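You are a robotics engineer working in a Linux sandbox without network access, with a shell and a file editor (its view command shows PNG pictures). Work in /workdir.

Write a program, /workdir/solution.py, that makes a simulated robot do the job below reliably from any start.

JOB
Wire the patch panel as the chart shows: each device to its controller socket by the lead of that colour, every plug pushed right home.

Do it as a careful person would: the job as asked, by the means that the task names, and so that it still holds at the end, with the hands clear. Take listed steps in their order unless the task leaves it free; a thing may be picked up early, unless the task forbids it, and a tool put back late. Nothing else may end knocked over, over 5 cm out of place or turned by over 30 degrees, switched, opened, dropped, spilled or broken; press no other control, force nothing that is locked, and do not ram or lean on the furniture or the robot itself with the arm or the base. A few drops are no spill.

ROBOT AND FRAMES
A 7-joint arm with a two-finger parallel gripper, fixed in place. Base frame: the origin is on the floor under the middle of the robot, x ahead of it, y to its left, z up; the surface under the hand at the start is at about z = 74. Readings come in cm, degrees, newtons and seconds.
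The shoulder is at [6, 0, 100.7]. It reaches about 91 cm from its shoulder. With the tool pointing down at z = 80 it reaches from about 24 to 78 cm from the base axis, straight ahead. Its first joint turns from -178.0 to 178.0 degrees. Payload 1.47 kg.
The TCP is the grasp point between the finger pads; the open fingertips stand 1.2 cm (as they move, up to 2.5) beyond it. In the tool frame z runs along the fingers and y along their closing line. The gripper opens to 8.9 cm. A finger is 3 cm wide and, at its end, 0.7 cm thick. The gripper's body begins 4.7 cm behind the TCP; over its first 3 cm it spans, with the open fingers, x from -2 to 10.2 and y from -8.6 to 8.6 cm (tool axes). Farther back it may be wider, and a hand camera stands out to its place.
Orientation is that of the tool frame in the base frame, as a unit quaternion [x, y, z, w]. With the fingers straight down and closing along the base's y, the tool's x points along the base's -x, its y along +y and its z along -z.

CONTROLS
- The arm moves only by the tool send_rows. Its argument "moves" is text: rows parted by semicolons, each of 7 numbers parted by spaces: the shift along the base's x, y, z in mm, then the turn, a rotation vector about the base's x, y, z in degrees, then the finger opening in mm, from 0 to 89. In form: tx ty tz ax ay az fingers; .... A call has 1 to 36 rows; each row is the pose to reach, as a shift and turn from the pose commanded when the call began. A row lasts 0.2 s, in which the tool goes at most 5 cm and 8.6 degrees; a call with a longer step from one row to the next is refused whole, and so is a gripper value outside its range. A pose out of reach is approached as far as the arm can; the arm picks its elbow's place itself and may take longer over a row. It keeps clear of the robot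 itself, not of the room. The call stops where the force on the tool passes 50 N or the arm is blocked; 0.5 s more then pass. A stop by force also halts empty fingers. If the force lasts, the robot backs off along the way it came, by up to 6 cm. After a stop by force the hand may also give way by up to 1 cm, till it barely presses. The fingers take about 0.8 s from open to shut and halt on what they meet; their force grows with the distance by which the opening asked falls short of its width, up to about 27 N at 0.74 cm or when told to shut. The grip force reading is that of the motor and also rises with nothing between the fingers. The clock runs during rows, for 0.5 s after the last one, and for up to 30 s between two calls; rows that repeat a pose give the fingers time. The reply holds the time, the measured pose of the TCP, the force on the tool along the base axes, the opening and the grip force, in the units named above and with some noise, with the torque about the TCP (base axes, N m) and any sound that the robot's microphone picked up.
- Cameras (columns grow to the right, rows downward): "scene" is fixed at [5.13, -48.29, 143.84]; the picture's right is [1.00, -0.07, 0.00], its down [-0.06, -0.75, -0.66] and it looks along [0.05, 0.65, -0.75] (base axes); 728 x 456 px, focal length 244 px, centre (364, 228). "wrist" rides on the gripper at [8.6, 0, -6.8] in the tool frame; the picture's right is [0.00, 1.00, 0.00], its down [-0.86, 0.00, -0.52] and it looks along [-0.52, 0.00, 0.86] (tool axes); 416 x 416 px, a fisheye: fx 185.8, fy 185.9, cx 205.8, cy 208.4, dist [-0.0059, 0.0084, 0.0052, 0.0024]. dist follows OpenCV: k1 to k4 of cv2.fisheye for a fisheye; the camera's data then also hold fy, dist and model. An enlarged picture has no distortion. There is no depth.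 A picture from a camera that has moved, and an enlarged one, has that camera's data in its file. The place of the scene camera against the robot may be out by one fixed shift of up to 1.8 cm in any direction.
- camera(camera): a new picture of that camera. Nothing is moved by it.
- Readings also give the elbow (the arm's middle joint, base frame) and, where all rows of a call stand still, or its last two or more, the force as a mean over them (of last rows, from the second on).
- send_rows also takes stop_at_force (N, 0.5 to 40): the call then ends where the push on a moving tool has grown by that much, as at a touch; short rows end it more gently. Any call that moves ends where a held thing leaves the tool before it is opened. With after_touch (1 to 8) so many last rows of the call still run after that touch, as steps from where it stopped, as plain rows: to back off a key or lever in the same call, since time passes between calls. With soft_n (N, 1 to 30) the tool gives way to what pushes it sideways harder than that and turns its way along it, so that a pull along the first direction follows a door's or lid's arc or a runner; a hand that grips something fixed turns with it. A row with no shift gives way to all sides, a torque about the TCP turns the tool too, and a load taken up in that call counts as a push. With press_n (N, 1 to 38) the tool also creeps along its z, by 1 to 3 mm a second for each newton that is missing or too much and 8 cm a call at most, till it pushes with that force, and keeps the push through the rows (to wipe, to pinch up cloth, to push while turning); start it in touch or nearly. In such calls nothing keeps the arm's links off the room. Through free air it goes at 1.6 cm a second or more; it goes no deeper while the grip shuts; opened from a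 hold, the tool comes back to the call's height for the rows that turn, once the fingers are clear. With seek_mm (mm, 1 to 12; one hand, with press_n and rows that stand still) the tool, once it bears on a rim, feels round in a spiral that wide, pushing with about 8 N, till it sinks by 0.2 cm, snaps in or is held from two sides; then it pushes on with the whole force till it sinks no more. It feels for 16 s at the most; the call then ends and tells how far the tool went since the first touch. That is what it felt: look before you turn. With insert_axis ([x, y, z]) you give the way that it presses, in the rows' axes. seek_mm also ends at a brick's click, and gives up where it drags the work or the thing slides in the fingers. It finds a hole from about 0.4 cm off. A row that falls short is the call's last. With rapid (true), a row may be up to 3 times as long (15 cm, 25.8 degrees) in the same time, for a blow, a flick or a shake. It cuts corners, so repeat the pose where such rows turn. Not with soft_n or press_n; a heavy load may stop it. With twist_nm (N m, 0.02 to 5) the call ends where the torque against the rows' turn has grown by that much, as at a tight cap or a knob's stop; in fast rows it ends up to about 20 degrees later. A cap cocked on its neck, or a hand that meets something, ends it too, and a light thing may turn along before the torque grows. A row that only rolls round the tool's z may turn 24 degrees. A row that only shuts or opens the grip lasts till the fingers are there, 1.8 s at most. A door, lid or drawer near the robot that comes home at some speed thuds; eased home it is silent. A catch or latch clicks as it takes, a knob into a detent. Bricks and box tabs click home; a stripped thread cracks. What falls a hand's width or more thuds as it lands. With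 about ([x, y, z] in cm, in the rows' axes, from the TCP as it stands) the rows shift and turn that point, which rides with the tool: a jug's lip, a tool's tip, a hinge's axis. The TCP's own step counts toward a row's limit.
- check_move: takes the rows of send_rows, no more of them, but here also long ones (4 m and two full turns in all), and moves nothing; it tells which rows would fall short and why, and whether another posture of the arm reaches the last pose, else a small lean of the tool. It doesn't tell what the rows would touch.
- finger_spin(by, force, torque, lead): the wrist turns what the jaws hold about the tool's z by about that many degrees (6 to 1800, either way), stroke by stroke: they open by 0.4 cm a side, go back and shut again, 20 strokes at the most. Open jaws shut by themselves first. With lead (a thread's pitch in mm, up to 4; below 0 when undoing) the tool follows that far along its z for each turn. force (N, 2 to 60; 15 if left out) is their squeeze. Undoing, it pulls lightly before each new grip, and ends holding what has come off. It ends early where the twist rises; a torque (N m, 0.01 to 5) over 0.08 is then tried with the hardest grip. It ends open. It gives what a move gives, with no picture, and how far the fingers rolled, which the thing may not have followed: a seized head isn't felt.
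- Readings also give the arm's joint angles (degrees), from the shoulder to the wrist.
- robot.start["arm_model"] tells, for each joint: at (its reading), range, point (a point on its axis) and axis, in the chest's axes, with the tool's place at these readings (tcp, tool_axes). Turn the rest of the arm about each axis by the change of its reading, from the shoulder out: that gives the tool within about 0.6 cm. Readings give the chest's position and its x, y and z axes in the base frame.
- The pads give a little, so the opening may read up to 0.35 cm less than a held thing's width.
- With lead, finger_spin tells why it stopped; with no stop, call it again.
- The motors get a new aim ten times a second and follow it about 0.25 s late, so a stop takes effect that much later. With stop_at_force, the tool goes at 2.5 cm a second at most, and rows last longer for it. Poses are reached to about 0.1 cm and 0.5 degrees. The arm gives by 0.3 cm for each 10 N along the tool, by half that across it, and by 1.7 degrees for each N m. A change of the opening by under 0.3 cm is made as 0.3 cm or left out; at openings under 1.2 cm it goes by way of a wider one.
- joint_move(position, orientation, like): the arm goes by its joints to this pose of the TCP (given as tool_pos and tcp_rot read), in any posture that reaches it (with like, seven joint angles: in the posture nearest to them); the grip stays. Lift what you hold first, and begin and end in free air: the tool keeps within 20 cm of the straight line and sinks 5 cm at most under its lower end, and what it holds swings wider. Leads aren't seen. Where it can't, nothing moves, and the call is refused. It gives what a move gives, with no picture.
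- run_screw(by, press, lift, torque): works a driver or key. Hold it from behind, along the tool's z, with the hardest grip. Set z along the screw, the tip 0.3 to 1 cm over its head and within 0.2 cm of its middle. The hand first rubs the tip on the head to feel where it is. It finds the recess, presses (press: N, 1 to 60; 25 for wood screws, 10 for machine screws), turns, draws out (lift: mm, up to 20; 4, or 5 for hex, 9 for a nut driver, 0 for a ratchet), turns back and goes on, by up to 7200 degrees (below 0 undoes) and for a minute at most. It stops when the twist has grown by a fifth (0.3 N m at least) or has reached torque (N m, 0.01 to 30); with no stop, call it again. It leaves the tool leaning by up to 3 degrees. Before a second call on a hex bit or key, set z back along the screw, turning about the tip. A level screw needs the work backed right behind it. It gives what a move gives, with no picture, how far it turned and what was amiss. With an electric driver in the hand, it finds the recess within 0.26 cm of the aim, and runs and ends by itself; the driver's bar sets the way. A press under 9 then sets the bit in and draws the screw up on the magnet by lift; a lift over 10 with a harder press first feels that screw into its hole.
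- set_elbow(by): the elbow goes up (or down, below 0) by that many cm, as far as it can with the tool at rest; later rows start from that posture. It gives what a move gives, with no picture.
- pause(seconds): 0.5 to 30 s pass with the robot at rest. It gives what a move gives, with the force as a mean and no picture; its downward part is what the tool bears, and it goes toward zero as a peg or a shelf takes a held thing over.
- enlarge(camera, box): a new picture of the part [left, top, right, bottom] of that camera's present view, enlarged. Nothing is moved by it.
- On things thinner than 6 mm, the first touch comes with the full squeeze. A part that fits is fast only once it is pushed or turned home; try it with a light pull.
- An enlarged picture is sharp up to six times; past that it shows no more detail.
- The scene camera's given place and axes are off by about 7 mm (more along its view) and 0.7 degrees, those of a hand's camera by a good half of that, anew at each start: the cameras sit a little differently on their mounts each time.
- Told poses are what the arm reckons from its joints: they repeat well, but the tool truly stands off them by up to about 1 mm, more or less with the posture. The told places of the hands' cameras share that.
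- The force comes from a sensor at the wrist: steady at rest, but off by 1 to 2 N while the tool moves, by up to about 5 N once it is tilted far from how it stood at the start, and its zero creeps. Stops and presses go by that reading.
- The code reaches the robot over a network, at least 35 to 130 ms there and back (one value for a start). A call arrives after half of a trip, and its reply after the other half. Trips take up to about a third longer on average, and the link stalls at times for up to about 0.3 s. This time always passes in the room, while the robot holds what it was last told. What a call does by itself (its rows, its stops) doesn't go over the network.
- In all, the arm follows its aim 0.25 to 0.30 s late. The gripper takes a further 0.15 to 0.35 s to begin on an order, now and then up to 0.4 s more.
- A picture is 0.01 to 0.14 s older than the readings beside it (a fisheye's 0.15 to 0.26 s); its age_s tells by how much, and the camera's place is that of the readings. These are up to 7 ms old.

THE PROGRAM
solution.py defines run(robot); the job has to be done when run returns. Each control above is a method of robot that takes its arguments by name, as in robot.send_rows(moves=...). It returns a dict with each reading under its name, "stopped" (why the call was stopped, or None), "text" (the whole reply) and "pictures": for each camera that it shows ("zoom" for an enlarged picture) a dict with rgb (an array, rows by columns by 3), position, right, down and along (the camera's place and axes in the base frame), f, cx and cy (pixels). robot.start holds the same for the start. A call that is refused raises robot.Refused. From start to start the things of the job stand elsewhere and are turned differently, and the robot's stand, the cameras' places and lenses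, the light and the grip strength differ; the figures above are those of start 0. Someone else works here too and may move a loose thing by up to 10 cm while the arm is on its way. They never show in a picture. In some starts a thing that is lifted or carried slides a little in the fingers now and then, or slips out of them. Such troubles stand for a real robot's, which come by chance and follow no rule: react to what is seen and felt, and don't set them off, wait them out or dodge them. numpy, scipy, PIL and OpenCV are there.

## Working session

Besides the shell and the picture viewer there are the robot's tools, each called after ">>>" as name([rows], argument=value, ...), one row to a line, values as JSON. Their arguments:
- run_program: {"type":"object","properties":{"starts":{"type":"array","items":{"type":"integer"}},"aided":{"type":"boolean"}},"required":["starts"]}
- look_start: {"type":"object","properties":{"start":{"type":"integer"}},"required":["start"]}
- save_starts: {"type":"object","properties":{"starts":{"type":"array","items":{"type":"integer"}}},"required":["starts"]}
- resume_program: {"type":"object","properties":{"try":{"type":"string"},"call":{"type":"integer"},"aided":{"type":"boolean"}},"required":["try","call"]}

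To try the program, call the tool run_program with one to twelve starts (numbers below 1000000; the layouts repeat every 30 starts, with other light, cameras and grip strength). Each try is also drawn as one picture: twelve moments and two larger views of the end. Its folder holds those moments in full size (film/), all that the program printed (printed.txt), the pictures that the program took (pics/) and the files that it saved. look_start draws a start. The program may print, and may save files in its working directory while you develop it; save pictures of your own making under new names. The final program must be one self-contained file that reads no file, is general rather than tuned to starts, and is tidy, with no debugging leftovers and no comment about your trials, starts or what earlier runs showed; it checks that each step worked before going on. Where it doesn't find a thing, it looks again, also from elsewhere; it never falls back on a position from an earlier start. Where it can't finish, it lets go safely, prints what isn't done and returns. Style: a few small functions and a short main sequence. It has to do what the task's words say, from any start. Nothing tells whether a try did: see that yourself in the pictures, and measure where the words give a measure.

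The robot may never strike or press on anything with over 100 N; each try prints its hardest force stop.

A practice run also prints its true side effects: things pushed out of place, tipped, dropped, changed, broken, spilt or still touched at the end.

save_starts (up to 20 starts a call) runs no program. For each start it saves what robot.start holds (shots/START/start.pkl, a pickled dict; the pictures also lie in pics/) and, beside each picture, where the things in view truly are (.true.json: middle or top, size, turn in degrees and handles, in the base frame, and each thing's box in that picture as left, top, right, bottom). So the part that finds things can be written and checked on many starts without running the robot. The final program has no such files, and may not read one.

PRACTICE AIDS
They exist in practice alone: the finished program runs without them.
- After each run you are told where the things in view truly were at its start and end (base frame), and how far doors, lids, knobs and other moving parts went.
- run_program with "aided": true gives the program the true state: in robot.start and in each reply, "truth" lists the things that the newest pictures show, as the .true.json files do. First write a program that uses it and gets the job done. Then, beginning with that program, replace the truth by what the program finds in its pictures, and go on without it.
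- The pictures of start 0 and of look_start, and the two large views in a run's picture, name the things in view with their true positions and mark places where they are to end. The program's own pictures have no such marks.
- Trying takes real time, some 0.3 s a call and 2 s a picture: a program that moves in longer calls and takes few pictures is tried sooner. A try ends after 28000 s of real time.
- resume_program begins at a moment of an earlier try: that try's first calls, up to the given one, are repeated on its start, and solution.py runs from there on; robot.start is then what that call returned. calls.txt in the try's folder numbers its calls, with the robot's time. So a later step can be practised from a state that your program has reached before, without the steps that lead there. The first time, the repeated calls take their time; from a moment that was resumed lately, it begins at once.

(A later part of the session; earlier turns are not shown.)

>>> run_program(starts=[3000,3030,3060,3090,3120,3150,3180,3210], aided=true)

```text
start 3000: the program ran to its end; ended at 342 s after 172 calls; force stops 0; side effects: none; picture: runs/031_start3000/film.png
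truly, at the start (base frame, cm): patch lead middle [52.1, 28.0, 74.2]; plug middle [42.2, 27.7, 74.6], turned -106.0 degrees; plug middle [41.1, 23.9, 74.6], turned -106.0 degrees; patch lead middle [50.5, 19.7, 74.2]; plug middle [42.6, 17.1, 74.6], turned -102.0 degrees; plug middle [41.7, 13.2, 74.6], turned -102.0 degrees; patch lead middle [66.9, 19.2, 74.2]; plug middle [56.5, 23.1, 74.6], turned -102.0 degrees; plug middle [55.7, 19.2, 74.6], turned -102.0 degrees; patch lead middle [67.8, -25.4, 75.3]; plug middle [61.3, -25.7, 74.6], turned -59.0 degrees; plug middle [62.9, -29.4, 74.6], turned -64.0 degrees; patch lead middle [57.5, -27.6, 74.3]; plug middle [46.6, -31.7, 74.6], turned -59.0 degrees; plug middle [48.6, -35.2, 74.6], turned -59.0 degrees; patch lead middle [48.5, -47.8, 74.2]
truly, at the end (base frame, cm): patch lead middle [52.1, 28.0, 74.2]; plug middle [42.2, 27.7, 74.6], turned -106.0 degrees; plug middle [41.1, 23.9, 74.6], turned -106.0 degrees; patch lead middle [50.5, 19.7, 74.2]; plug middle [42.6, 17.1, 74.6], turned -102.0 degrees; plug middle [41.7, 13.2, 74.6], turned -102.0 degrees; patch lead middle [66.9, 19.2, 74.2]; plug middle [56.5, 23.1, 74.6], turned -102.0 degrees; plug middle [55.7, 19.2, 74.6], turned -102.0 degrees; patch lead middle [49.9, 0.0, 83.0]; plug middle [58.8, -2.6, 78.5], turned 172.0 degrees; plug middle [51.8, 7.0, 78.6], turned -164.0 degrees; patch lead middle [48.9, -22.4, 77.0]; plug middle [45.0, -31.4, 74.7], turned 141.0 degrees; plug middle [46.3, -34.0, 74.7], turned 170.0 degrees; patch lead middle [48.5, -47.8, 74.2]
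[(0, 0), (1, 2)]

start 3030: the program ran to its end; ended at 341 s after 183 calls; force stops 0; side effects: none; picture: runs/031_start3030/film.png
truly, at the start (base frame, cm): patch lead middle [52.1, 28.0, 74.2]; plug middle [42.2, 27.7, 74.6], turned -106.0 degrees; plug middle [41.1, 23.9, 74.6], turned -106.0 degrees; patch lead middle [50.5, 19.7, 74.2]; plug middle [42.6, 17.1, 74.6], turned -102.0 degrees; plug middle [41.7, 13.2, 74.6], turned -102.0 degrees; patch lead middle [66.9, 19.2, 74.2]; plug middle [56.5, 23.1, 74.6], turned -102.0 degrees; plug middle [55.7, 19.2, 74.6], turned -102.0 degrees; patch lead middle [67.8, -25.4, 75.3]; plug middle [61.3, -25.7, 74.6], turned -59.0 degrees; plug middle [62.9, -29.4, 74.6], turned -64.0 degrees; patch lead middle [57.5, -27.6, 74.3]; plug middle [46.6, -31.7, 74.6], turned -59.0 degrees; plug middle [48.6, -35.2, 74.6], turned -59.0 degrees; patch lead middle [48.5, -47.8, 74.2]
truly, at the end (base frame, cm): patch lead middle [52.1, 28.0, 74.2]; plug middle [42.2, 27.7, 74.6], turned -106.0 degrees; plug middle [41.1, 23.9, 74.6], turned -106.0 degrees; patch lead middle [50.5, 19.7, 74.2]; plug middle [42.6, 17.1, 74.6], turned -102.0 degrees; plug middle [41.7, 13.2, 74.6], turned -102.0 degrees; patch lead middle [66.9, 19.2, 74.2]; plug middle [56.5, 23.1, 74.6], turned -102.0 degrees; plug middle [55.7, 19.2, 74.6], turned -102.0 degrees; patch lead middle [56.1, 0.2, 83.6]; plug middle [58.8, -2.6, 78.5], turned 3.0 degrees; plug middle [51.8, 7.0, 78.5], turned -162.0 degrees; patch lead middle [50.4, -22.8, 76.9]; plug middle [45.1, -31.2, 74.7], turned 132.0 degrees; plug middle [46.3, -34.1, 74.7], turned 163.0 degrees; patch lead middle [48.5, -47.8, 74.2]
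[(0, 0), (1, 2)]

start 3060: the program ran to its end; ended at 262 s after 132 calls; force stops 0; side effects: none; picture: runs/031_start3060/film.png
truly, at the start (base frame, cm): patch lead middle [52.1, 28.0, 74.2]; plug middle [42.2, 27.7, 74.6], turned -106.0 degrees; plug middle [41.1, 23.9, 74.6], turned -106.0 degrees; patch lead middle [50.5, 19.7, 74.2]; plug middle [42.6, 17.1, 74.6], turned -103.0 degrees; plug middle [41.7, 13.2, 74.6], turned -103.0 degrees; patch lead middle [66.9, 19.2, 74.2]; plug middle [56.5, 23.1, 74.6], turned -102.0 degrees; plug middle [55.7, 19.2, 74.6], turned -102.0 degrees; patch lead middle [67.8, -25.4, 75.3]; plug middle [61.3, -25.7, 74.6], turned -59.0 degrees; plug middle [62.9, -29.4, 74.6], turned -64.0 degrees; patch lead middle [57.5, -27.6, 74.3]; plug middle [46.6, -31.8, 74.6], turned -59.0 degrees; plug middle [48.6, -35.2, 74.6], turned -59.0 degrees; patch lead middle [48.5, -47.8, 74.2]
truly, at the end (base frame, cm): patch lead middle [52.1, 28.0, 74.2]; plug middle [42.2, 27.7, 74.6], turned -106.0 degrees; plug middle [41.1, 23.9, 74.6], turned -106.0 degrees; patch lead middle [50.5, 19.7, 74.2]; plug middle [42.6, 17.1, 74.6], turned -103.0 degrees; plug middle [41.7, 13.2, 74.6], turned -103.0 degrees; patch lead middle [66.9, 19.2, 74.2]; plug middle [56.5, 23.1, 74.6], turned -102.0 degrees; plug middle [55.7, 19.2, 74.6], turned -102.0 degrees; patch lead middle [57.3, 2.6, 83.2]; plug middle [58.8, -2.6, 78.5], turned -67.0 degrees; plug middle [51.8, 7.0, 78.5], turned 177.0 degrees; patch lead middle [52.2, -23.8, 76.7]; plug middle [45.1, -31.2, 74.7], turned 126.0 degrees; plug middle [46.4, -34.1, 74.7], turned 156.0 degrees; patch lead middle [48.5, -47.8, 74.2]
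[(0, 0), (1, 2)]

start 3090: the program ran to its end; ended at 706 s after 276 calls; force stops 0; side effects: none; picture: runs/031_start3090/film.png
truly, at the start (base frame, cm): patch lead middle [52.1, 28.0, 74.2]; plug middle [42.2, 27.7, 74.6], turned -106.0 degrees; plug middle [41.1, 23.9, 74.6], turned -106.0 degrees; patch lead middle [50.5, 19.7, 74.2]; plug middle [42.6, 17.1, 74.6], turned -102.0 degrees; plug middle [41.7, 13.2, 74.6], turned -102.0 degrees; patch lead middle [66.9, 19.2, 74.2]; plug middle [56.5, 23.1, 74.6], turned -102.0 degrees; plug middle [55.7, 19.2, 74.6], turned -102.0 degrees; patch lead middle [67.8, -25.4, 75.3]; plug middle [61.3, -25.7, 74.6], turned -59.0 degrees; plug middle [62.9, -29.4, 74.6], turned -64.0 degrees; patch lead middle [57.5, -27.6, 74.3]; plug middle [46.6, -31.7, 74.6], turned -59.0 degrees; plug middle [48.6, -35.2, 74.6], turned -59.0 degrees; patch lead middle [48.5, -47.8, 74.2]
truly, at the end (base frame, cm): patch lead middle [52.1, 28.0, 74.2]; plug middle [42.2, 27.7, 74.6], turned -106.0 degrees; plug middle [41.1, 23.9, 74.6], turned -106.0 degrees; patch lead middle [50.5, 19.7, 74.2]; plug middle [42.6, 17.1, 74.6], turned -102.0 degrees; plug middle [41.7, 13.2, 74.7], turned -102.0 degrees; patch lead middle [66.9, 19.2, 74.2]; plug middle [56.5, 23.1, 74.6], turned -102.0 degrees; plug middle [55.7, 19.2, 74.6], turned -102.0 degrees; patch lead middle [42.2, 12.7, 77.4]; plug middle [32.6, 14.5, 74.7], turned -75.0 degrees; plug middle [51.8, 7.0, 78.5], turned 127.0 degrees; patch lead middle [53.6, -24.3, 76.4]; plug middle [45.1, -30.9, 74.7], turned 124.0 degrees; plug middle [46.8, -33.7, 74.7], turned 149.0 degrees; patch lead middle [48.5, -47.8, 74.2]
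[(0, 0)]

start 3120: the program ran to its end; ended at 344 s after 169 calls; force stops 0; side effects: none; picture: runs/031_start3120/film.png
truly, at the start (base frame, cm): patch lead middle [52.1, 28.0, 74.2]; plug middle [42.2, 27.7, 74.6], turned -106.0 degrees; plug middle [41.1, 23.9, 74.6], turned -106.0 degrees; patch lead middle [50.5, 19.7, 74.2]; plug middle [42.6, 17.1, 74.6], turned -102.0 degrees; plug middle [41.7, 13.2, 74.6], turned -102.0 degrees; patch lead middle [66.9, 19.2, 74.2]; plug middle [56.5, 23.1, 74.6], turned -102.0 degrees; plug middle [55.7, 19.2, 74.6], turned -102.0 degrees; patch lead middle [67.8, -25.4, 75.3]; plug middle [61.3, -25.7, 74.6], turned -59.0 degrees; plug middle [62.9, -29.4, 74.6], turned -64.0 degrees; patch lead middle [57.5, -27.6, 74.3]; plug middle [46.6, -31.7, 74.6], turned -59.0 degrees; plug middle [48.6, -35.2, 74.6], turned -59.0 degrees; patch lead middle [48.5, -47.8, 74.2]
truly, at the end (base frame, cm): patch lead middle [52.1, 28.0, 74.2]; plug middle [42.2, 27.7, 74.6], turned -106.0 degrees; plug middle [41.1, 23.9, 74.6], turned -106.0 degrees; patch lead middle [50.5, 19.7, 74.2]; plug middle [42.6, 17.1, 74.6], turned -102.0 degrees; plug middle [41.7, 13.2, 74.6], turned -102.0 degrees; patch lead middle [66.9, 19.2, 74.2]; plug middle [56.5, 23.1, 74.6], turned -102.0 degrees; plug middle [55.7, 19.2, 74.6], turned -102.0 degrees; patch lead middle [58.0, 1.5, 82.9]; plug middle [58.8, -2.6, 78.5], turned -25.0 degrees; plug middle [51.8, 7.0, 78.5], turned 180.0 degrees; patch lead middle [52.9, -23.8, 76.6]; plug middle [45.3, -30.9, 74.7], turned 125.0 degrees; plug middle [46.7, -33.8, 74.7], turned 152.0 degrees; patch lead middle [48.5, -47.8, 74.2]
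[(0, 0), (1, 2)]

start 3150: the program ran to its end; ended at 567 s after 268 calls; force stops 0; side effects: none; picture: runs/031_start3150/film.png
truly, at the start (base frame, cm): patch lead middle [52.1, 28.0, 74.2]; plug middle [42.2, 27.7, 74.6], turned -106.0 degrees; plug middle [41.1, 23.9, 74.6], turned -106.0 degrees; patch lead middle [50.5, 19.7, 74.2]; plug middle [42.6, 17.1, 74.6], turned -102.0 degrees; plug middle [41.7, 13.2, 74.6], turned -102.0 degrees; patch lead middle [66.9, 19.2, 74.2]; plug middle [56.5, 23.1, 74.6], turned -102.0 degrees; plug middle [55.7, 19.2, 74.6], turned -102.0 degrees; patch lead middle [67.8, -25.4, 75.3]; plug middle [61.3, -25.7, 74.6], turned -59.0 degrees; plug middle [62.9, -29.4, 74.6], turned -64.0 degrees; patch lead middle [57.5, -27.6, 74.3]; plug middle [46.6, -31.7, 74.6], turned -59.0 degrees; plug middle [48.6, -35.2, 74.6], turned -59.0 degrees; patch lead middle [48.5, -47.8, 74.2]
truly, at the end (base frame, cm): patch lead middle [52.1, 28.0, 74.2]; plug middle [42.2, 27.8, 74.7], turned -106.0 degrees; plug middle [41.1, 23.9, 74.6], turned -106.0 degrees; patch lead middle [50.5, 19.7, 74.2]; plug middle [42.6, 17.1, 74.6], turned -102.0 degrees; plug middle [41.7, 13.2, 74.6], turned -102.0 degrees; patch lead middle [66.9, 19.2, 74.2]; plug middle [56.5, 23.1, 74.6], turned -102.0 degrees; plug middle [55.7, 19.2, 74.6], turned -102.0 degrees; patch lead middle [51.5, 1.1, 82.4]; plug middle [58.8, -2.6, 78.5], turned 120.0 degrees; plug middle [51.8, 7.0, 78.5], turned -178.0 degrees; patch lead middle [52.6, -23.7, 76.7]; plug middle [45.4, -31.1, 74.7], turned 126.0 degrees; plug middle [46.6, -33.9, 74.7], turned 154.0 degrees; patch lead middle [48.5, -47.8, 74.2]
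[(0, 0), (1, 2)]

start 3180: the program ran to its end; ended at 452 s after 228 calls; force stops 0; side effects: patch yellow lead is still touched; picture: runs/031_start3180/film.png
truly, at the start (base frame, cm): patch lead middle [52.1, 28.0, 74.2]; plug middle [42.2, 27.7, 74.6], turned -106.0 degrees; plug middle [41.1, 23.9, 74.6], turned -106.0 degrees; patch lead middle [50.5, 19.7, 74.2]; plug middle [42.6, 17.1, 74.6], turned -102.0 degrees; plug middle [41.7, 13.2, 74.6], turned -102.0 degrees; patch lead middle [66.9, 19.2, 74.2]; plug middle [56.5, 23.1, 74.6], turned -102.0 degrees; plug middle [55.7, 19.2, 74.6], turned -102.0 degrees; patch lead middle [67.8, -25.4, 75.3]; plug middle [61.3, -25.7, 74.6], turned -59.0 degrees; plug middle [62.9, -29.4, 74.6], turned -64.0 degrees; patch lead middle [57.5, -27.6, 74.3]; plug middle [46.6, -31.7, 74.6], turned -59.0 degrees; plug middle [48.6, -35.2, 74.6], turned -59.0 degrees; patch lead middle [48.5, -47.8, 74.2]
truly, at the end (base frame, cm): patch lead middle [52.2, 28.1, 74.2]; plug middle [42.2, 27.7, 74.7], turned -106.0 degrees; plug middle [41.2, 23.8, 74.7], turned -103.0 degrees; patch lead middle [50.5, 19.7, 74.2]; plug middle [42.6, 17.0, 74.7], turned -103.0 degrees; plug middle [41.7, 13.2, 74.6], turned -102.0 degrees; patch lead middle [66.9, 19.2, 74.2]; plug middle [56.5, 23.1, 74.6], turned -102.0 degrees; plug middle [55.7, 19.2, 74.6], turned -102.0 degrees; patch lead middle [54.6, 1.8, 87.9]; plug middle [58.8, -2.6, 78.5], turned 48.0 degrees; plug middle [51.8, 7.0, 78.6], turned 175.0 degrees; patch lead middle [53.5, -24.3, 76.4]; plug middle [44.7, -31.1, 74.7], turned 127.0 degrees; plug middle [46.9, -33.6, 74.7], turned 148.0 degrees; patch lead middle [48.5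, -47.8, 74.2]
[(0, 0), (1, 2)]

start 3210: the program ran to its end; ended at 365 s after 182 calls; force stops 0; side effects: none; picture: runs/031_start3210/film.png
truly, at the start (base frame, cm): patch lead middle [52.1, 28.0, 74.2]; plug middle [42.2, 27.7, 74.6], turned -106.0 degrees; plug middle [41.1, 23.9, 74.6], turned -106.0 degrees; patch lead middle [50.5, 19.7, 74.2]; plug middle [42.6, 17.1, 74.6], turned -102.0 degrees; plug middle [41.7, 13.2, 74.6], turned -102.0 degrees; patch lead middle [66.9, 19.2, 74.2]; plug middle [56.5, 23.1, 74.6], turned -102.0 degrees; plug middle [55.7, 19.2, 74.6], turned -102.0 degrees; patch lead middle [67.8, -25.4, 75.3]; plug middle [61.3, -25.7, 74.6], turned -59.0 degrees; plug middle [62.9, -29.4, 74.6], turned -64.0 degrees; patch lead middle [57.5, -27.6, 74.3]; plug middle [46.6, -31.7, 74.6], turned -59.0 degrees; plug middle [48.6, -35.2, 74.6], turned -59.0 degrees; patch lead middle [48.5, -47.8, 74.2]
truly, at the end (base frame, cm): patch lead middle [52.1, 28.0, 74.2]; plug middle [42.2, 27.7, 74.6], turned -106.0 degrees; plug middle [41.2, 23.6, 74.7], turned -102.0 degrees; patch lead middle [50.5, 19.7, 74.2]; plug middle [42.6, 17.1, 74.6], turned -102.0 degrees; plug middle [41.7, 13.2, 74.6], turned -102.0 degrees; patch lead middle [66.9, 19.2, 74.2]; plug middle [56.5, 23.1, 74.6], turned -102.0 degrees; plug middle [55.7, 19.2, 74.6], turned -102.0 degrees; patch lead middle [58.1, 2.6, 83.2]; plug middle [58.8, -2.6, 78.5], turned -11.0 degrees; plug middle [51.8, 7.0, 78.5], turned -165.0 degrees; patch lead middle [50.2, -22.8, 76.9]; plug middle [45.0, -31.2, 74.7], turned 132.0 degrees; plug middle [46.3, -34.1, 74.7], turned 163.0 degrees; patch lead middle [48.5, -47.8,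 74.2]
[(0, 0), (1, 2)]
```

```bash
cd /workdir && ls && wc -l src/*.py && cat build.sh && cat lg.sh
```

```text
__pycache__
build.sh
chk.py
ckpt
e1.py
e2.py
e3.py
ed.py
exp.py
exp_clear.py
exp_pop.py
exp_snag.py
exp_y.py
geo.py
lg.sh
lib0.py
mkexp.py
mkexp.sh
mont.py
pics
rel.py
runs
shots
show.py
show2.py
solution.py
src
src_old
start0
t_aim.py
t_avg.py
t_black.py
t_blk.py
t_cal.py
t_cal2.py
t_chart.py
t_chart0.py
t_clear.py
t_clear2.py
t_col.py
t_common.py
t_con.py
t_cov.py
t_edge.py
t_eff.py
t_fin.py
t_h2.py
t_held.py
t_ik.py
t_jam.py
t_lay.py
t_len.py
t_map.py
t_mate.py
t_mock.py
t_pair.py
t_pan.py
t_panel.py
t_pit.py
t_plug.py
t_rear.py
t_ring.py
t_seat.py
t_side.py
t_stand.py
t_stand2.py
t_stat.py
t_top.py
tr.sh
v
  125 src/00_head.py
  186 src/10_arm.py
   53 src/20_view.py
   90 src/30_panel.py
  169 src/40_plugs.py
   61 src/42_held.py
   79 src/45_chart.py
  149 src/50_bench.py
  191 src/60_lay.py
  273 src/65_plug_in.py
  120 src/70_main.py
    9 src/90_debug.py
 1505 total
#!/bin/bash
# build.sh [rel]
cd /workdir
if [ "$1" = rel ]; then cat src/*.py | grep -v '#DBG$' | sed 's/#REL //' | sed -E "s/, tag=''//; s/, tag\)/)/; s/, '(close|wide|find|cal|chart|held|near|end)'\)/)/" > solution.py
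else cat src/*.py > solution.py; fi
python -m py_compile solution.py && python -m pyflakes solution.py 2>/dev/null | grep -v 'imported but'; wc -l solution.py
#!/bin/bash
# lg.sh run : condensed log with clock
awk '/^   \./{t=$2; next} /^  pic/{p=$2; next} /^  effort/{next} /^again/{next} /^(scene|fit|colours|chart|level touch|pinch touch|first touch)/{next} {sub(/stopped in row.*/,""); gsub(/ 74.65/,""); gsub(/  +/," "); gsub(/0000000+[0-9]*|9999999+[0-9]*/,""); printf "%s p%s %s\n", int(t), p, substr($0,1,110)}' runs/$1/log.txt
```

```bash
cd /workdir && cat src/00_head.py src/10_arm.py src/65_plug_in.py src/70_main.py
```

```text
"""Wire the patch panel as its chart shows.

The plugs lie flat and the sockets face up.  Each lead is therefore laid out in front of the panel, and
each of its plugs is taken there with the hand nearly level, stood upright and pushed home.
Lengths are in cm and angles in degrees, in the base frame.
"""
import itertools
from collections import Counter
from contextlib import contextmanager, suppress
from dataclasses import dataclass

import cv2
import numpy as np
from scipy import ndimage
from scipy.optimize import least_squares, linear_sum_assignment
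from scipy.spatial.transform import Rotation

TABLE = 74.0                                # height of the bench
CRUISE = 94.0                               # the empty hand travels this high, over plugs and cords
UP = np.array([0.0, 0.0, 1.0])
PITCH, ROW_GAP, PANEL_HEIGHT = 4.8, 7.0, 3.4
PANEL_FRONT, PANEL_BACK, PANEL_HALF = -4.9, 15.1, 16.1      # edges, from the controller row's middle
WORK_AREA = (-32, -61, -10), (45, 62, 30)                   # this job's part of the bench, from the same point
RING = 0.925                                # radius of the ring printed round a socket
BARREL, RADIUS, PIN, SLEEVE = 2.8, 0.65, 1.4, 0.9           # a plug: pin, barrel, then the cord's sleeve
TETHER = 31.0                               # how far a plug may be taken from its plugged-in mate
FINGER_TIP, FINGER_HALF = 2.5, 1.5          # the shut fingers' end, beyond the TCP and to each side
LEVEL = 62.0                                # the hand's pitch for taking a lying plug so that it can be stood up
OPEN = 2.4                                  # the jaws' opening round a plug


class Stuck(Exception):
    """A step of the job did not work."""


TROUBLE = (Stuck, ValueError, cv2.error)    # the last two come from a picture in which there is nothing to fit


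# ---------------------------------------------------------------- geometry

def unit(v):
    return np.asarray(v, float) / np.linalg.norm(v, axis=-1, keepdims=True)


def turn(axis, angle):
    return Rotation.from_euler(axis, angle, degrees=True).as_matrix()


def along(heading):
    return np.array([np.cos(np.radians(heading)), np.sin(np.radians(heading)), 0.0])


def bearing(v):
    return np.degrees(np.arctan2(v[1], v[0]))


def wrap(angle):
    return (angle + 180) % 360 - 180


def apart(a, b):
    """The distance between two places, seen from above."""
    return np.hypot(a[0] - b[0], a[1] - b[1])


def at_height(point, z):
    return np.array([point[0], point[1], z])


def ramp(x, low, high):
    return np.clip((x - low) / (high - low), 0, 1)


def hand(heading, pitch=0.0, roll=0.0):
    """Tool axes: the camera's side faces `heading`, and the fingers swing towards it by `pitch`."""
    return turn("z", heading) @ turn("x", roll) @ turn("y", -pitch) @ np.diag([1.0, -1.0, -1.0])


def grid(centre, half, step, axes=np.eye(3)):
    """Points of a plane round `centre`: rows run along the first of the axes, columns along the second."""
    rows, columns = (np.arange(-round(h / step), round(h / step) + 1) * step for h in np.broadcast_to(half, 2))
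    return centre + rows[:, None, None] * axes[:, 0] + columns[None, :, None] * axes[:, 1]


@dataclass
class Box:
    origin: np.ndarray
    axes: np.ndarray
    low: tuple
    high: tuple

    def holds(self, points, margin):
        local = (points - self.origin) @ self.axes
        return np.all((local > np.subtract(self.low, margin)) & (local < np.add(self.high, margin)), axis=-1)

    def hides(self, eye, points):
        """Whether the lines of sight from `eye` to `points` pass through the box."""
        start, rays = (eye - self.origin) @ self.axes, (points - eye) @ self.axes + 1e-9
        first, second = (self.low - start) / rays, (self.high - start) / rays
        enter, leave = np.minimum(first, second).max(axis=-1), np.maximum(first, second).min(axis=-1)
        return (enter < leave) & (leave > 0) & (enter < 1.05)


def finger_shapes(opening):
    """Opposite corners, in the tool frame, of boxes that make up the fingers and the palm."""
    shapes, reach = [((-2.4, -5.2, -15), (2.4, 5.2, -4.6))], FINGER_TIP - 1.3 * (opening / 8.9) ** 2
    for side in (-1, 1):
        for width, end in ((0.75, reach), (1.4, reach - 0.9), (2.2, reach - 3.9), (5.0, reach - 5.4)):
            low, high = sorted(side * (opening / 2 + y) for y in (-0.05, width))
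            shapes.append(((-1.55, low, -6), (1.55, high, end)))
    return shapes


HAND_SHAPES = [*finger_shapes(OPEN), ((7.5, -1.4, -10), (10.9, 1.4, -6.6)), ((-5.6, -1.6, -12), (-2, 1.6, -8.2)),
               ((-4, -5, -30), (4, 5, -14))]
HAND = np.array([point for low, high in HAND_SHAPES for point in itertools.product(
    *(np.linspace(a, b, int((b - a) / 1.8) + 2) for a, b in zip(low, high)))])


import pickle, time, os  #DBG
np.set_printoptions(precision=2, suppress=True, linewidth=200, legacy='1.25')  #DBG
def log(*a):  #DBG
    line = ' '.join(str(np.round(float(x), 2)) if isinstance(x, (float, np.floating)) else f'<{x.colour} {x.centre} {bearing(x.axis):.0f} {x.score:.2f}>' if hasattr(x, 'colour') else str(x) for x in a)  #DBG
    if os.environ.get('ECHO'): print(line)  #DBG
    elif 'ECHO' not in os.environ: open('log.txt', 'a').write(line + '\n')  #DBG
# ---------------------------------------------------------------- the arm

class Arm:
    """The robot's moves in absolute poses, and a model of its joints to choose postures with."""

    def __init__(self, robot, obstacles):
        self.robot, self.obstacles = robot, obstacles
        self.pops = 0           # how many plugs have been heard to come out of their sockets unbidden
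        self.note(robot.start)
        self.opening = min(self.width, 8.9)
        model, chest = robot.start["arm_model"], np.array(robot.start["chest axes"]).T
        self.home = np.radians(model["at"]), self.place, self.axes
        self.limits = np.radians(model["range"]).T
        self.pivots = np.array(model["point"]) @ chest.T + robot.start["chest position"]
        self.hinges = np.array([unit(chest @ axis) for axis in model["axis"]])

    def note(self, reply):
        self.reply, self.width = reply, reply["gripper_width"]
        self.place = np.array(reply["tool_pos"], float)
        self.axes = Rotation.from_quat(reply["tcp_rot"]).as_matrix()
        self.pops += self.heard("pop")
        log('   .', reply['clock'], self.place, reply['force'], self.width, reply['gripper_force'], np.round(reply['joint angles']).astype(int), (reply['stopped'] or '')[11:70], reply.get('heard') or '')  #DBG
        return reply

    def heard(self, sound):
        return str(self.reply.get("heard")).count(sound)

    @property
    def heading(self):
        return bearing(np.cross(UP, self.axes[:, 1]))

    def facing(self, point):
        return bearing(point - self.pivots[0])

    def forward(self, joints):
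        """The tool's place and axes, and each joint's pivot and hinge."""
        rotation, shift, pivots, hinges = np.eye(3), np.zeros(3), [], []
        steps = Rotation.from_rotvec(self.hinges * (joints - self.home[0])[:, None]).as_matrix()
        for step, pivot, hinge in zip(steps, self.pivots, self.hinges):
            pivots.append(rotation @ pivot + shift)
            hinges.append(rotation @ hinge)
            shift, rotation = shift + rotation @ (pivot - step @ pivot), rotation @ step
        return rotation @ self.home[1] + shift, rotation @ self.home[2], np.array(pivots), np.array(hinges)

    def posture(self, place, axes):
        """Joint angles in radians for a pose, with the elbow up and no joint near its end, or None."""
        low, high = self.limits
        roll = wrap(self.facing(place) - bearing(np.cross(UP, axes[:, 1])))
        joints = np.clip(np.radians([self.facing(place), 15, 0, 100, 0, 65, roll]), low + 0.2, high - 0.2)
        for count in range(70):
            tcp, tool, pivots, hinges = self.forward(joints)
            error = np.r_[(place - tcp) / 30, Rotation.from_matrix(axes @ tool.T).as_rotvec()]
            jacobian = np.vstack([np.cross(hinges, tcp - pivots).T / 30, hinges.T])
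            inverse = jacobian.T @ np.linalg.inv(jacobian @ jacobian.T + 1e-3 * np.eye(6))
            wish = np.maximum(low + 0.4 - joints, 0) - np.maximum(joints - high + 0.4, 0)
            wish[2] -= 0.4 * joints[2]
            change = inverse @ error + (wish - inverse @ jacobian @ wish) * (count < 40)
            joints = np.clip(joints + change / max(1, np.abs(change).max() / 0.4), low + 0.1, high - 0.1)
            if np.abs(change).max() < 3e-4:
                break
        return joints if np.linalg.norm(error) < 3e-3 and abs(joints[2]) < 1.1 and joints[3] > 0.55 else None

    def clear(self, place, axes, margin=0.3):
        points = place + HAND @ axes.T
        return not any(box.holds(points, margin).any() for box in self.obstacles)

    def overhead(self, place, axes):
        """The nearest place at travelling height over a pose, and the posture there; None if there is none."""
        for back in (0, 4, 8, 12):
            above = at_height(place, max(place[2], CRUISE)) - along(self.facing(place)) * back
            joints = self.posture(above, axes) if self.clear(above, axes, 2) else None
            if joints is not None:
                return above, joints
        return None

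    def reaches(self, place, axes):
        return self.clear(place, axes) and self.posture(place, axes) is not None and self.overhead(place, axes) is not None

    def leaning(self, place, heading, pitch):
        """A pose in free air with this pitch, or with as much of it as the arm can manage there."""
        tilts = (hand(heading, pitch * share) for share in (1, 0.75, 0.5, 0.25))
        return place, next((axes for axes in tilts if self.posture(place, axes) is not None), hand(heading))

    def send(self, shifts, twists, **options):
        moves = [[*10 * shift, *twist, 10 * self.opening] for shift, twist in zip(shifts, twists)]
        text = "; ".join(" ".join(f"{value:.2f}" for value in move) for move in moves)
        try:
            return self.note(self.robot.send_rows(moves=text, **options))["stopped"]
        except self.robot.Refused as refusal:
            log('REFUSED', refusal)  #DBG
            self.swing(self.place + UP, self.axes, np.radians(self.reply["joint angles"]))
            raise Stuck("a move was refused") from refusal

    def follow(self, poses, step=4.0, rest=0, **options):
        """Go through (place, axes) poses in straight lines; returns why the robot stopped, or None."""
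        rows, (place, axes) = [], (self.place, self.axes)
        for goal, goal_axes in poses:
            twist = Rotation.from_matrix(goal_axes @ axes.T).as_rotvec()
            count = int(max(np.linalg.norm(goal - place) / step, np.degrees(np.linalg.norm(twist)) / 8)) + 1
            for share in np.arange(1, count + 1) / count:
                rows.append((place + (goal - place) * share, Rotation.from_rotvec(twist * share).as_matrix() @ axes))
            place, axes = goal, goal_axes
        rows += rows[-1:] * rest
        for first in range(0, len(rows), 20):
            places, turns = (np.array(column) for column in zip(*rows[first:first + 20]))
            if self.send(places - self.place, Rotation.from_matrix(turns @ self.axes.T).as_rotvec(degrees=True), **options):
                return self.reply["stopped"]
            if np.linalg.norm(self.place - places[-1]) > 2 or Rotation.from_matrix(turns[-1] @ self.axes.T).magnitude() > 0.12:
                log('SHORT', self.place - places[-1], np.degrees(Rotation.from_matrix(turns[-1] @ self.axes.T).magnitude()))  #DBG
                return "the arm fell short"
        return None

    def go(self, place, axes=None, **options):
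        return self.follow([(np.asarray(place, float), self.axes if axes is None else axes)], **options)

    def feel(self, place, axes=None, force=2.5):
        """Go slowly to a pose, and creep over the last bit; returns whether something was touched on the way."""
        way, axes = place - self.place, self.axes if axes is None else axes
        shares = np.linspace(0.8, 0, 7) / max(np.linalg.norm(way), 0.8)
        return bool(self.follow([(place - way * share, axes) for share in shares], step=0.3, stop_at_force=force))

    @contextmanager
    def pressing(self):
        """Lends a function for small moves against something, which returns the load; takes the load off at the end."""
        rest, start, sent = np.array(self.reply["force"]), self.place, [np.zeros(3)]

        def nudge(*shifts):
            if len(sent) > 120 or self.send([*shifts, shifts[-1], shifts[-1]], np.zeros((len(shifts) + 2, 3))):
                raise Stuck("the hand was stopped at the panel")
            sent.append(shifts[-1])
            return self.reply["force"] - rest

        yield nudge
        self.send([self.place - start - sum(sent)] * 2, np.zeros((2, 3)))

    def grip(self, opening):
        if abs(opening - self.opening) > 0.05:
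            self.opening = opening
            self.go(self.place, rest=2)

    def holding(self):
        return self.opening == 0 and self.width > 0.12

    def rise(self):
        if self.place[2] < CRUISE - 0.5:
            above = self.overhead(self.place, self.axes)
            self.follow([(self.place + UP * min(5, CRUISE - self.place[2]), self.axes),
                         (above[0] if above else at_height(self.place, CRUISE), self.axes)])

    def swing(self, place, axes, joints):
        """Go to a pose by the joints; returns whether the robot did."""
        try:
            self.note(self.robot.joint_move(position=place.tolist(), like=np.degrees(joints).tolist(),
                                            orientation=Rotation.from_matrix(axes).as_quat().tolist()))
        except self.robot.Refused as refusal:  #DBG
            log('REFUSED', refusal)  #DBG
        #REL except self.robot.Refused:
            return False
        return np.linalg.norm(self.place - place) < 1

    def withdraw(self):
        """Take the hand to a place near the robot from which it gets anywhere."""
        self.rise()
        place, axes = np.array([42.0, 0.0, CRUISE + 10]), hand(0)
        return self.swing(place, axes, self.posture(place, axes))

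    def approach(self, place, axes):
        """Go straight to a pose near by, or by way of a safe height if the hand has to turn much."""
        far_round = Rotation.from_matrix(axes @ self.axes.T).magnitude() > 0.6
        (self.fly if far_round else self.go)(place, axes)

    def fly(self, place, axes):
        """Take the empty hand to a pose by way of a safe height, in the posture chosen for it."""
        goal = self.overhead(place, axes)
        if goal is None:
            raise Stuck("a place is out of reach")
        self.rise()
        above, joints = goal
        way = np.linspace(np.radians(self.reply["joint angles"]), joints, 12)[1:-1]
        if not (all(self.clear(*self.forward(on)[:2], 3) for on in way) and self.swing(above, axes, joints)):
< truncated lines 306-390 >
...ace + UP * 10, anchor), arm.axes),
                arm.leaning(anchor + [-9, 0, 18], 0.4 * (arm.heading + heading), 20)]
        sweep = [(anchor + behind * 12 + UP * 23, hand(0.7 * heading))]
        drop = [(target + behind * 9 + UP * 9 - leaning @ held.tip, leaning), held.upright(target + UP * 5.5, heading)]
        stopped = arm.follow(lift, step=3) or arm.follow(sweep, step=1, stop_at_force=5) or arm.follow(drop, step=3)
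    if stopped or not arm.holding():
        raise Stuck(f"the {colour} plug did not get to its socket")


def look_at_pin(bench, held, target):
    """How the plug sits in the fingers now, as far as that can be seen."""
    seen = fit_held(bench.look(target + UP * 0.7, 3, 'near'), bench.arm, held)
    log('pin', seen)  #DBG
    return seen if seen.score > 0.65 else held


def wipe(bench, held, target, sense):
    """Circle the pin round a socket as widely as there is room, to push away a cord that lies there."""
    arm, angles = bench.arm, np.arange(0, 720, 20)
    place, axes = held.upright(target + UP * 0.15, arm.heading)

    def free(shift):
        return arm.clear(place + shift, axes) and not any(box.holds(target + shift + UP * 2, 1) for box in bench.obstacles)

    rooms = [next((r - 0.3 for r in np.arange(0.9, 4.2, 0.3) if not free(along(sense * a) * r)), 4) for a in angles[:18]]
    radii = np.minimum(np.tile(ndimage.minimum_filter1d(rooms, 3, mode="wrap"), 2), 0.3 + angles / 90)
    log('wipe', radii[18:])  #DBG
    circle = [(place + along(sense * angle) * radius, axes) for angle, radius in zip(angles, radii)]
    arm.follow([(place, axes), *circle, (place, axes)], step=1, stop_at_force=4)
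    arm.go(arm.place + UP * 0.8)


def giving_way(load, rise):
    """A step up or down that also eases the side load."""
    return np.array([*np.clip(0.015 * load[:2], -0.1, 0.1), rise])


def depth_of(arm, held, target):
    return (target - arm.place - arm.axes @ held.tip)[2]


def find_hole(arm, held, target):
    """Set the pin down lightly at the socket, and then round about, till it sinks in; returns whether it did."""
    arm.go(*held.upright(target + UP * max(-depth_of(arm, held, target), 0.3), arm.heading))
    arm.go(*held.upright(target + UP * 0.1, arm.heading), step=0.3, rest=2, stop_at_force=3)
    axes, surface = turn("z", arm.heading)[:, :2], 0.13
    with arm.pressing() as nudge:
        for offset, onward in zip(DABS, np.diff(DABS, axis=0) @ axes.T):
            load = np.zeros(3)
            trace = []  #DBG
            while load[2] < 3 and depth_of(arm, held, target) < 0.6:
                load = nudge(giving_way(load, -0.14))
                trace.append(f'{depth_of(arm, held, target):.2f}:{load[2]:.0f}')  #DBG
            depth = depth_of(arm, held, target)
            log('dab', offset, *trace)  #DBG
            if depth > surface + 0.15:
                # A pin that was off along the pads has swung between them; taking the hand back stands it up again.
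                back = -axes[:, 0] * offset[0] - UP * 0.1
                nudge(back / 2, back)
                return True
            if depth < -0.25:
                break
            surface, eased = max(depth, -0.05), UP * (load[2] / 17 + 0.05)
            nudge(eased + UP * 0.4, eased + UP * 0.4, *[eased + UP * 0.4 + onward] * 2, eased + onward)
    return False


def seat(arm, held, target):
    """Press a plug whose pin is in the hole, and rock it if it binds; returns whether it went right home.

    A plug that goes home is heard to snap, jumps in and sheds its load, all at once.  On a cord it does not.
    """
    load, depth, home = np.zeros(3), depth_of(arm, held, target), False
    trace = []  #DBG
    with arm.pressing() as nudge:
        while depth < 1.7 and load[2] < np.interp(depth, (0.3, 0.6), (9, 18)):
            before, step = (depth, load[2]), giving_way(load, -0.2)
            rocking = [step + along(angle) * 0.2 for angle in range(0, 400, 45)] if load[2] > 14.5 else []
            load, depth = nudge(*rocking, step), depth_of(arm, held, target)
            trace.append(f'{depth:.2f}:{load[2]:.0f}' + '*' * ("snap" in str(arm.reply.get("heard"))) + 'r' * bool(rocking))  #DBG
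            if arm.heard("snap"):
                home = depth > max(before[0] + 0.3, 1.1) and load[2] < before[1] - 1
                nudge(UP * -0.15)
                break
    log('SEAT', home, *trace)  #DBG
    return home


def push_home(arm, held, target):
    """Put the held plug into the socket at `target`; returns whether it went right home, and how it is held now."""
    if not find_hole(arm, held, target):
        return False, held
    if seat(arm, held, target):
        return True, held
    depth = depth_of(arm, held, target)
    if not 0.72 < depth < 1.05:
        return False, held
    log('REGRIP', depth)  #DBG
    arm.grip(2)                 # the socket holds a plug that is half in, and stands it straight
    arm.go(*STRAIGHT.upright(target - UP * depth, arm.heading), step=0.3, rest=1)
    arm.grip(0)
    return arm.holding() and seat(arm, STRAIGHT, target), STRAIGHT


def draw_out(arm, height):
    """Lift the held plug out of a socket, till the hand is at this height."""
    load, pops = np.zeros(3), arm.pops
    with arm.pressing() as nudge:
        for _ in range(12):
            if arm.place[2] < height - 0.6:
                load = nudge(giving_way(load, 0.3))
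    arm.go(at_height(arm.place, height))
    arm.pops = pops


def leave_panel(arm):
    """Let go and back away.  A cord that is caught in a finger's joints comes free as the jaws open wider."""
    start, back = arm.place - arm.axes[:, 2] * 3.5, -along(arm.heading)
    for opening, aside in ((OPEN, 0), (4.2, 0), (4.2, 2.5), (5.5, 0), (OPEN, 5), (4.2, -3)):
        arm.grip(opening)
        clear = start + back * aside
        if not arm.follow([(clear, arm.axes), (at_height(clear, CRUISE), arm.axes)], step=0.5, stop_at_force=3.5):
            break
        log('SNAG', aside, arm.place - start)  #DBG
    arm.grip(OPEN)


def clear_socket(bench, socket):
    """Take up the cords that lie over a socket with the fingers' corners, and tow them away from both rows."""
    arm, panel = bench.arm, bench.panel
    for heading in (130, -130, -130, 130):
        axes = hand(heading, LEVEL - 90)
        corner = panel.socket(*socket) + along(heading) * bench.random.uniform(-0.1, 0.5)
        low = corner - axes @ [FINGER_HALF, 0, FINGER_TIP]
        arm.grip(2.8)
        arm.fly(low + UP * 8, axes)
        arm.feel(low - UP * 0.5, force=4)
        log('CLEAR', heading, arm.place - low, arm.reply['force'])  #DBG
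        arm.go(arm.place + UP * 0.1)
        arm.grip(0)
        bench.look(corner + UP, 4, 'grab')  #DBG
        if arm.holding():
            away = along(panel.yaw + bench.random.uniform(-30, 30)) * (2 * socket[0] - 1)
            ends = (low + UP * 6 + away * length for length in (10, 8, 6))
            end = next((end for end in ends if arm.reaches(end, axes)), low + UP * 6)
            arm.follow([(arm.place + UP * 3.5, axes), (end, axes)], step=0.3, stop_at_force=5)
            log('TOWED', arm.width, arm.place - low, arm.reply['force'])  #DBG
            debug_scene(bench, 'tow')  #DBG
        leave_panel(arm)


def plug_in(bench, colour, socket, held):
    """Put the held plug into its socket and push it home; if cords keep it out, put it down and clear them away."""
    arm, target = bench.arm, bench.panel.socket(*socket)
    stand_up(bench, colour, socket, held)
    arm.feel(*held.upright(target + UP, arm.heading), force=4)
    for attempt in range(4):
        if attempt and arm.holding():
            wipe(bench, held, target, (-1) ** attempt)
        held = look_at_pin(bench, held, target)
        if not (arm.holding() and 0.15 < held.standoff < 2):
            break
        home, held = push_home(arm, held, target)
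        if home:
            bench.wired[socket] = arm.heading
            bench.update()
            return leave_panel(arm)
        bench.look(target + UP, 3.5, 'jam')  #DBG
        draw_out(arm, max(held.upright(target + UP * 0.8, arm.heading)[0][2], arm.place[2]))
    if attempt and arm.holding():
        lay_back(bench)
        clear_socket(bench, socket)
    raise Stuck(f"the {colour} plug did not go home")


def unplug(bench, colour, socket):
    """Draw a plug out of its socket and lay its lead out afresh."""
    arm = bench.arm
    arm.grip(OPEN)
    for heading in bench.wired[socket] * np.array([1, -1, 1.2, -1.2]):
        place, axes = STRAIGHT.upright(bench.panel.socket(*socket) - UP * PIN, heading)
        arm.fly(place - axes[:, 2] * 6, axes)
        arm.feel(place, force=6)
        arm.grip(0)
        log('UNPLUG', socket, arm.place - place, arm.width)  #DBG
        if abs(arm.width - 2 * RADIUS) < 0.1 and arm.place[2] < place[2] + 1:
            bench.carried = colour, LEVEL
            del bench.wired[socket]
            bench.update()
            draw_out(arm, place[2] + PIN + 1.5)
            return lay_back(bench)
        leave_panel(arm)
    raise Stuck(f"the {colour} plug could not be drawn out")


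# ---------------------------------------------------------------- the job

def zones(panel):
    """Places to look at: before the panel, left and right of it, and then farther out."""
    left = panel.origin[1]
    near = [panel.point(-14, 0), (55, (left + 72) / 2), (55, (left - 72) / 2)]
    return [at_height(point, TABLE) for point in (*near, (38, 38), (38, -38), (66, 45), (66, -45))]


def effort(bench, patches, patch, plug):
    """How unpromising it is to go on with this plug now."""
    crowded = min(crowding(patch, plug.centre + np.outer([0, 0.8, -0.8], plug.axis), plug.heading))
    strange = patch.mean(patch.strange, plug.centre, 0, *[np.linspace(-3, 3, 9)] * 2)
    buried = any(covered(other, plug.colour) for other in patches)
    outer = sum(abs(place - 2.5) - 1 for _, place in bench.chart[plug.colour])      # slack gathers over the inner sockets
    distance = apart(plug.centre, bench.panel.point(-16, 0))
    in_the_way = abs(plug.centre - bench.panel.origin)[1] < 26 and plug.centre[0] < bench.panel.origin[0] - 7
    failed = sum(apart(plug.centre, place) < 2 for place in bench.failed_at)
    log('  effort', plug, crowded, strange, buried, distance, failed)  #DBG
    doubt = 40 * strange + 4.5 * ramp(plug.score, 0.85, 0.6) + 3 * failed
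    return doubt + 12 * crowded + 2.5 * buried + outer + distance / 25 - 2 * in_the_way * (plug.score > 0.8)


def in_reach(arm, thing):
    try:
        return bool(pinch_angles(arm, thing))
    except Stuck:
        return False


def choose_plug(bench, colours):
    """The loose plug of these colours that is best to go on with, and its picture; failing that a piece of cord."""
    anchor, places, patches, seen = bench.anchor(colours[0]), zones(bench.panel), [], []
    if anchor is not None:
        places = [anchor + [-14, np.clip((bench.tail - anchor)[1], -14, 14), 0], *sorted(places[:3], key=lambda p: apart(p, anchor))]
    for place in places:
        patches.append(bench.scan(place))
        seen += [(plug, patches[-1]) for colour in colours for plug in spot_plugs(patches[-1], colour)
                 if anchor is None or apart(plug.centre, anchor) < TETHER + 14]
        if anchor is not None or len(patches) >= 3:
            costs = [effort(bench, patches, patch, plug) for plug, patch in seen]
            for n in np.argsort(costs):
                if costs[n] < (7 if len(patches) < len(places) else 11) and in_reach(bench.arm, seen[n][0]):
                    return seen[n]
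    for patch, colour in itertools.product(patches, colours if anchor is None else ()):
        cord = spot_cord(patch, colour, patch.points.mean(axis=(0, 1)), 30)
        if cord and effort(bench, patches, patch, cord) < 11 and in_reach(bench.arm, cord):
            return cord, patch
    return None, None


def wire_one(bench):
    """Put one more plug home: the mate of the last one, or else the first of another lead."""
    ends = {colour: [s for s in sockets if s in bench.wired] for colour, sockets in bench.chart.items()}
    begun = [colour for colour in ends if len(ends[colour]) == 1][:1]
    plug, patch = choose_plug(bench, begun or [colour for colour in ends if not ends[colour]])
    if begun and (plug is None or bench.setbacks % 4 == 3):
        unplug(bench, begun[0], ends[begun[0]][0])
        raise Stuck(f"the {begun[0]} lead has to be begun again")
    if plug is None:
        raise Stuck("no plug could be found to take")
    socket = next(s for s in bench.chart[plug.colour] if s not in bench.wired)
    log('PLUG', plug, socket)  #DBG
    laid_back = bench.setbacks % 2 and plug.centre[0] < bench.panel.origin[0] - 12 and not isinstance(plug, Cord)
    held = fetch(bench, plug, patch, lay_first=not (begun or laid_back))
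    plug_in(bench, plug.colour, socket, held)


def let_go(bench):
    """Put away what the hand still holds, and take the hand up."""
    arm = bench.arm
    with suppress(*TROUBLE):
        if arm.holding():
            lay_back(bench)
    with suppress(*TROUBLE):
        if arm.holding():       # the lead is caught, so it is set down close in front of the panel
            near = [min(arm.place[0], bench.panel.origin[0] + PANEL_FRONT - 8), arm.place[1]]
            for height in (max(arm.place[2] - 10, TABLE + 12), TABLE + 8):
                arm.go(at_height(near, height), step=2, stop_at_force=PULL)
            arm.feel(at_height(arm.place, TABLE + 2))
        arm.grip(OPEN)
        if arm.place[2] < TABLE + 10:
            leave_panel(arm)


def wire_panel(bench):
    """Put the plugs in one by one; after a step that fails, look at the bench afresh and go on from there."""
    for _ in range(60):
        try:
            if bench.finished():
                return
            wire_one(bench)
            bench.setbacks = 0
            bench.laid.clear()
            debug_scene(bench, 'ok')  #DBG
        except TROUBLE as trouble:  #DBG
        #REL except TROUBLE:
            log('STUCK', trouble if isinstance(trouble, Stuck) else __import__("traceback").format_exc())  #DBG
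            debug_scene(bench, 'fail')  #DBG
            bench.setbacks += 1
            let_go(bench)
            if bench.setbacks > 15:
                raise
        if bench.arm.reply['clock'] > 2700 and len(bench.wired) < 11: break  #DBG
    raise Stuck("too many steps failed")


def run(robot):
    bench = Bench(robot)
    pickle.dump(robot.start, open('start.pkl', 'wb'))  #DBG
    try:
        bench.survey_chart(bench.survey_panel())
        wire_panel(bench)
        print("Every lead is plugged in as the chart shows.")
    except TROUBLE as trouble:
        done = [colour for colour, ends in bench.chart.items() if all(end in bench.wired for end in ends)]
        print(f"Stopped: {trouble}. Leads not wired: {[colour for colour in COLOURS if colour not in done]}")
    debug_end(bench)  #DBG
    with suppress(*TROUBLE):
        bench.arm.withdraw()
```

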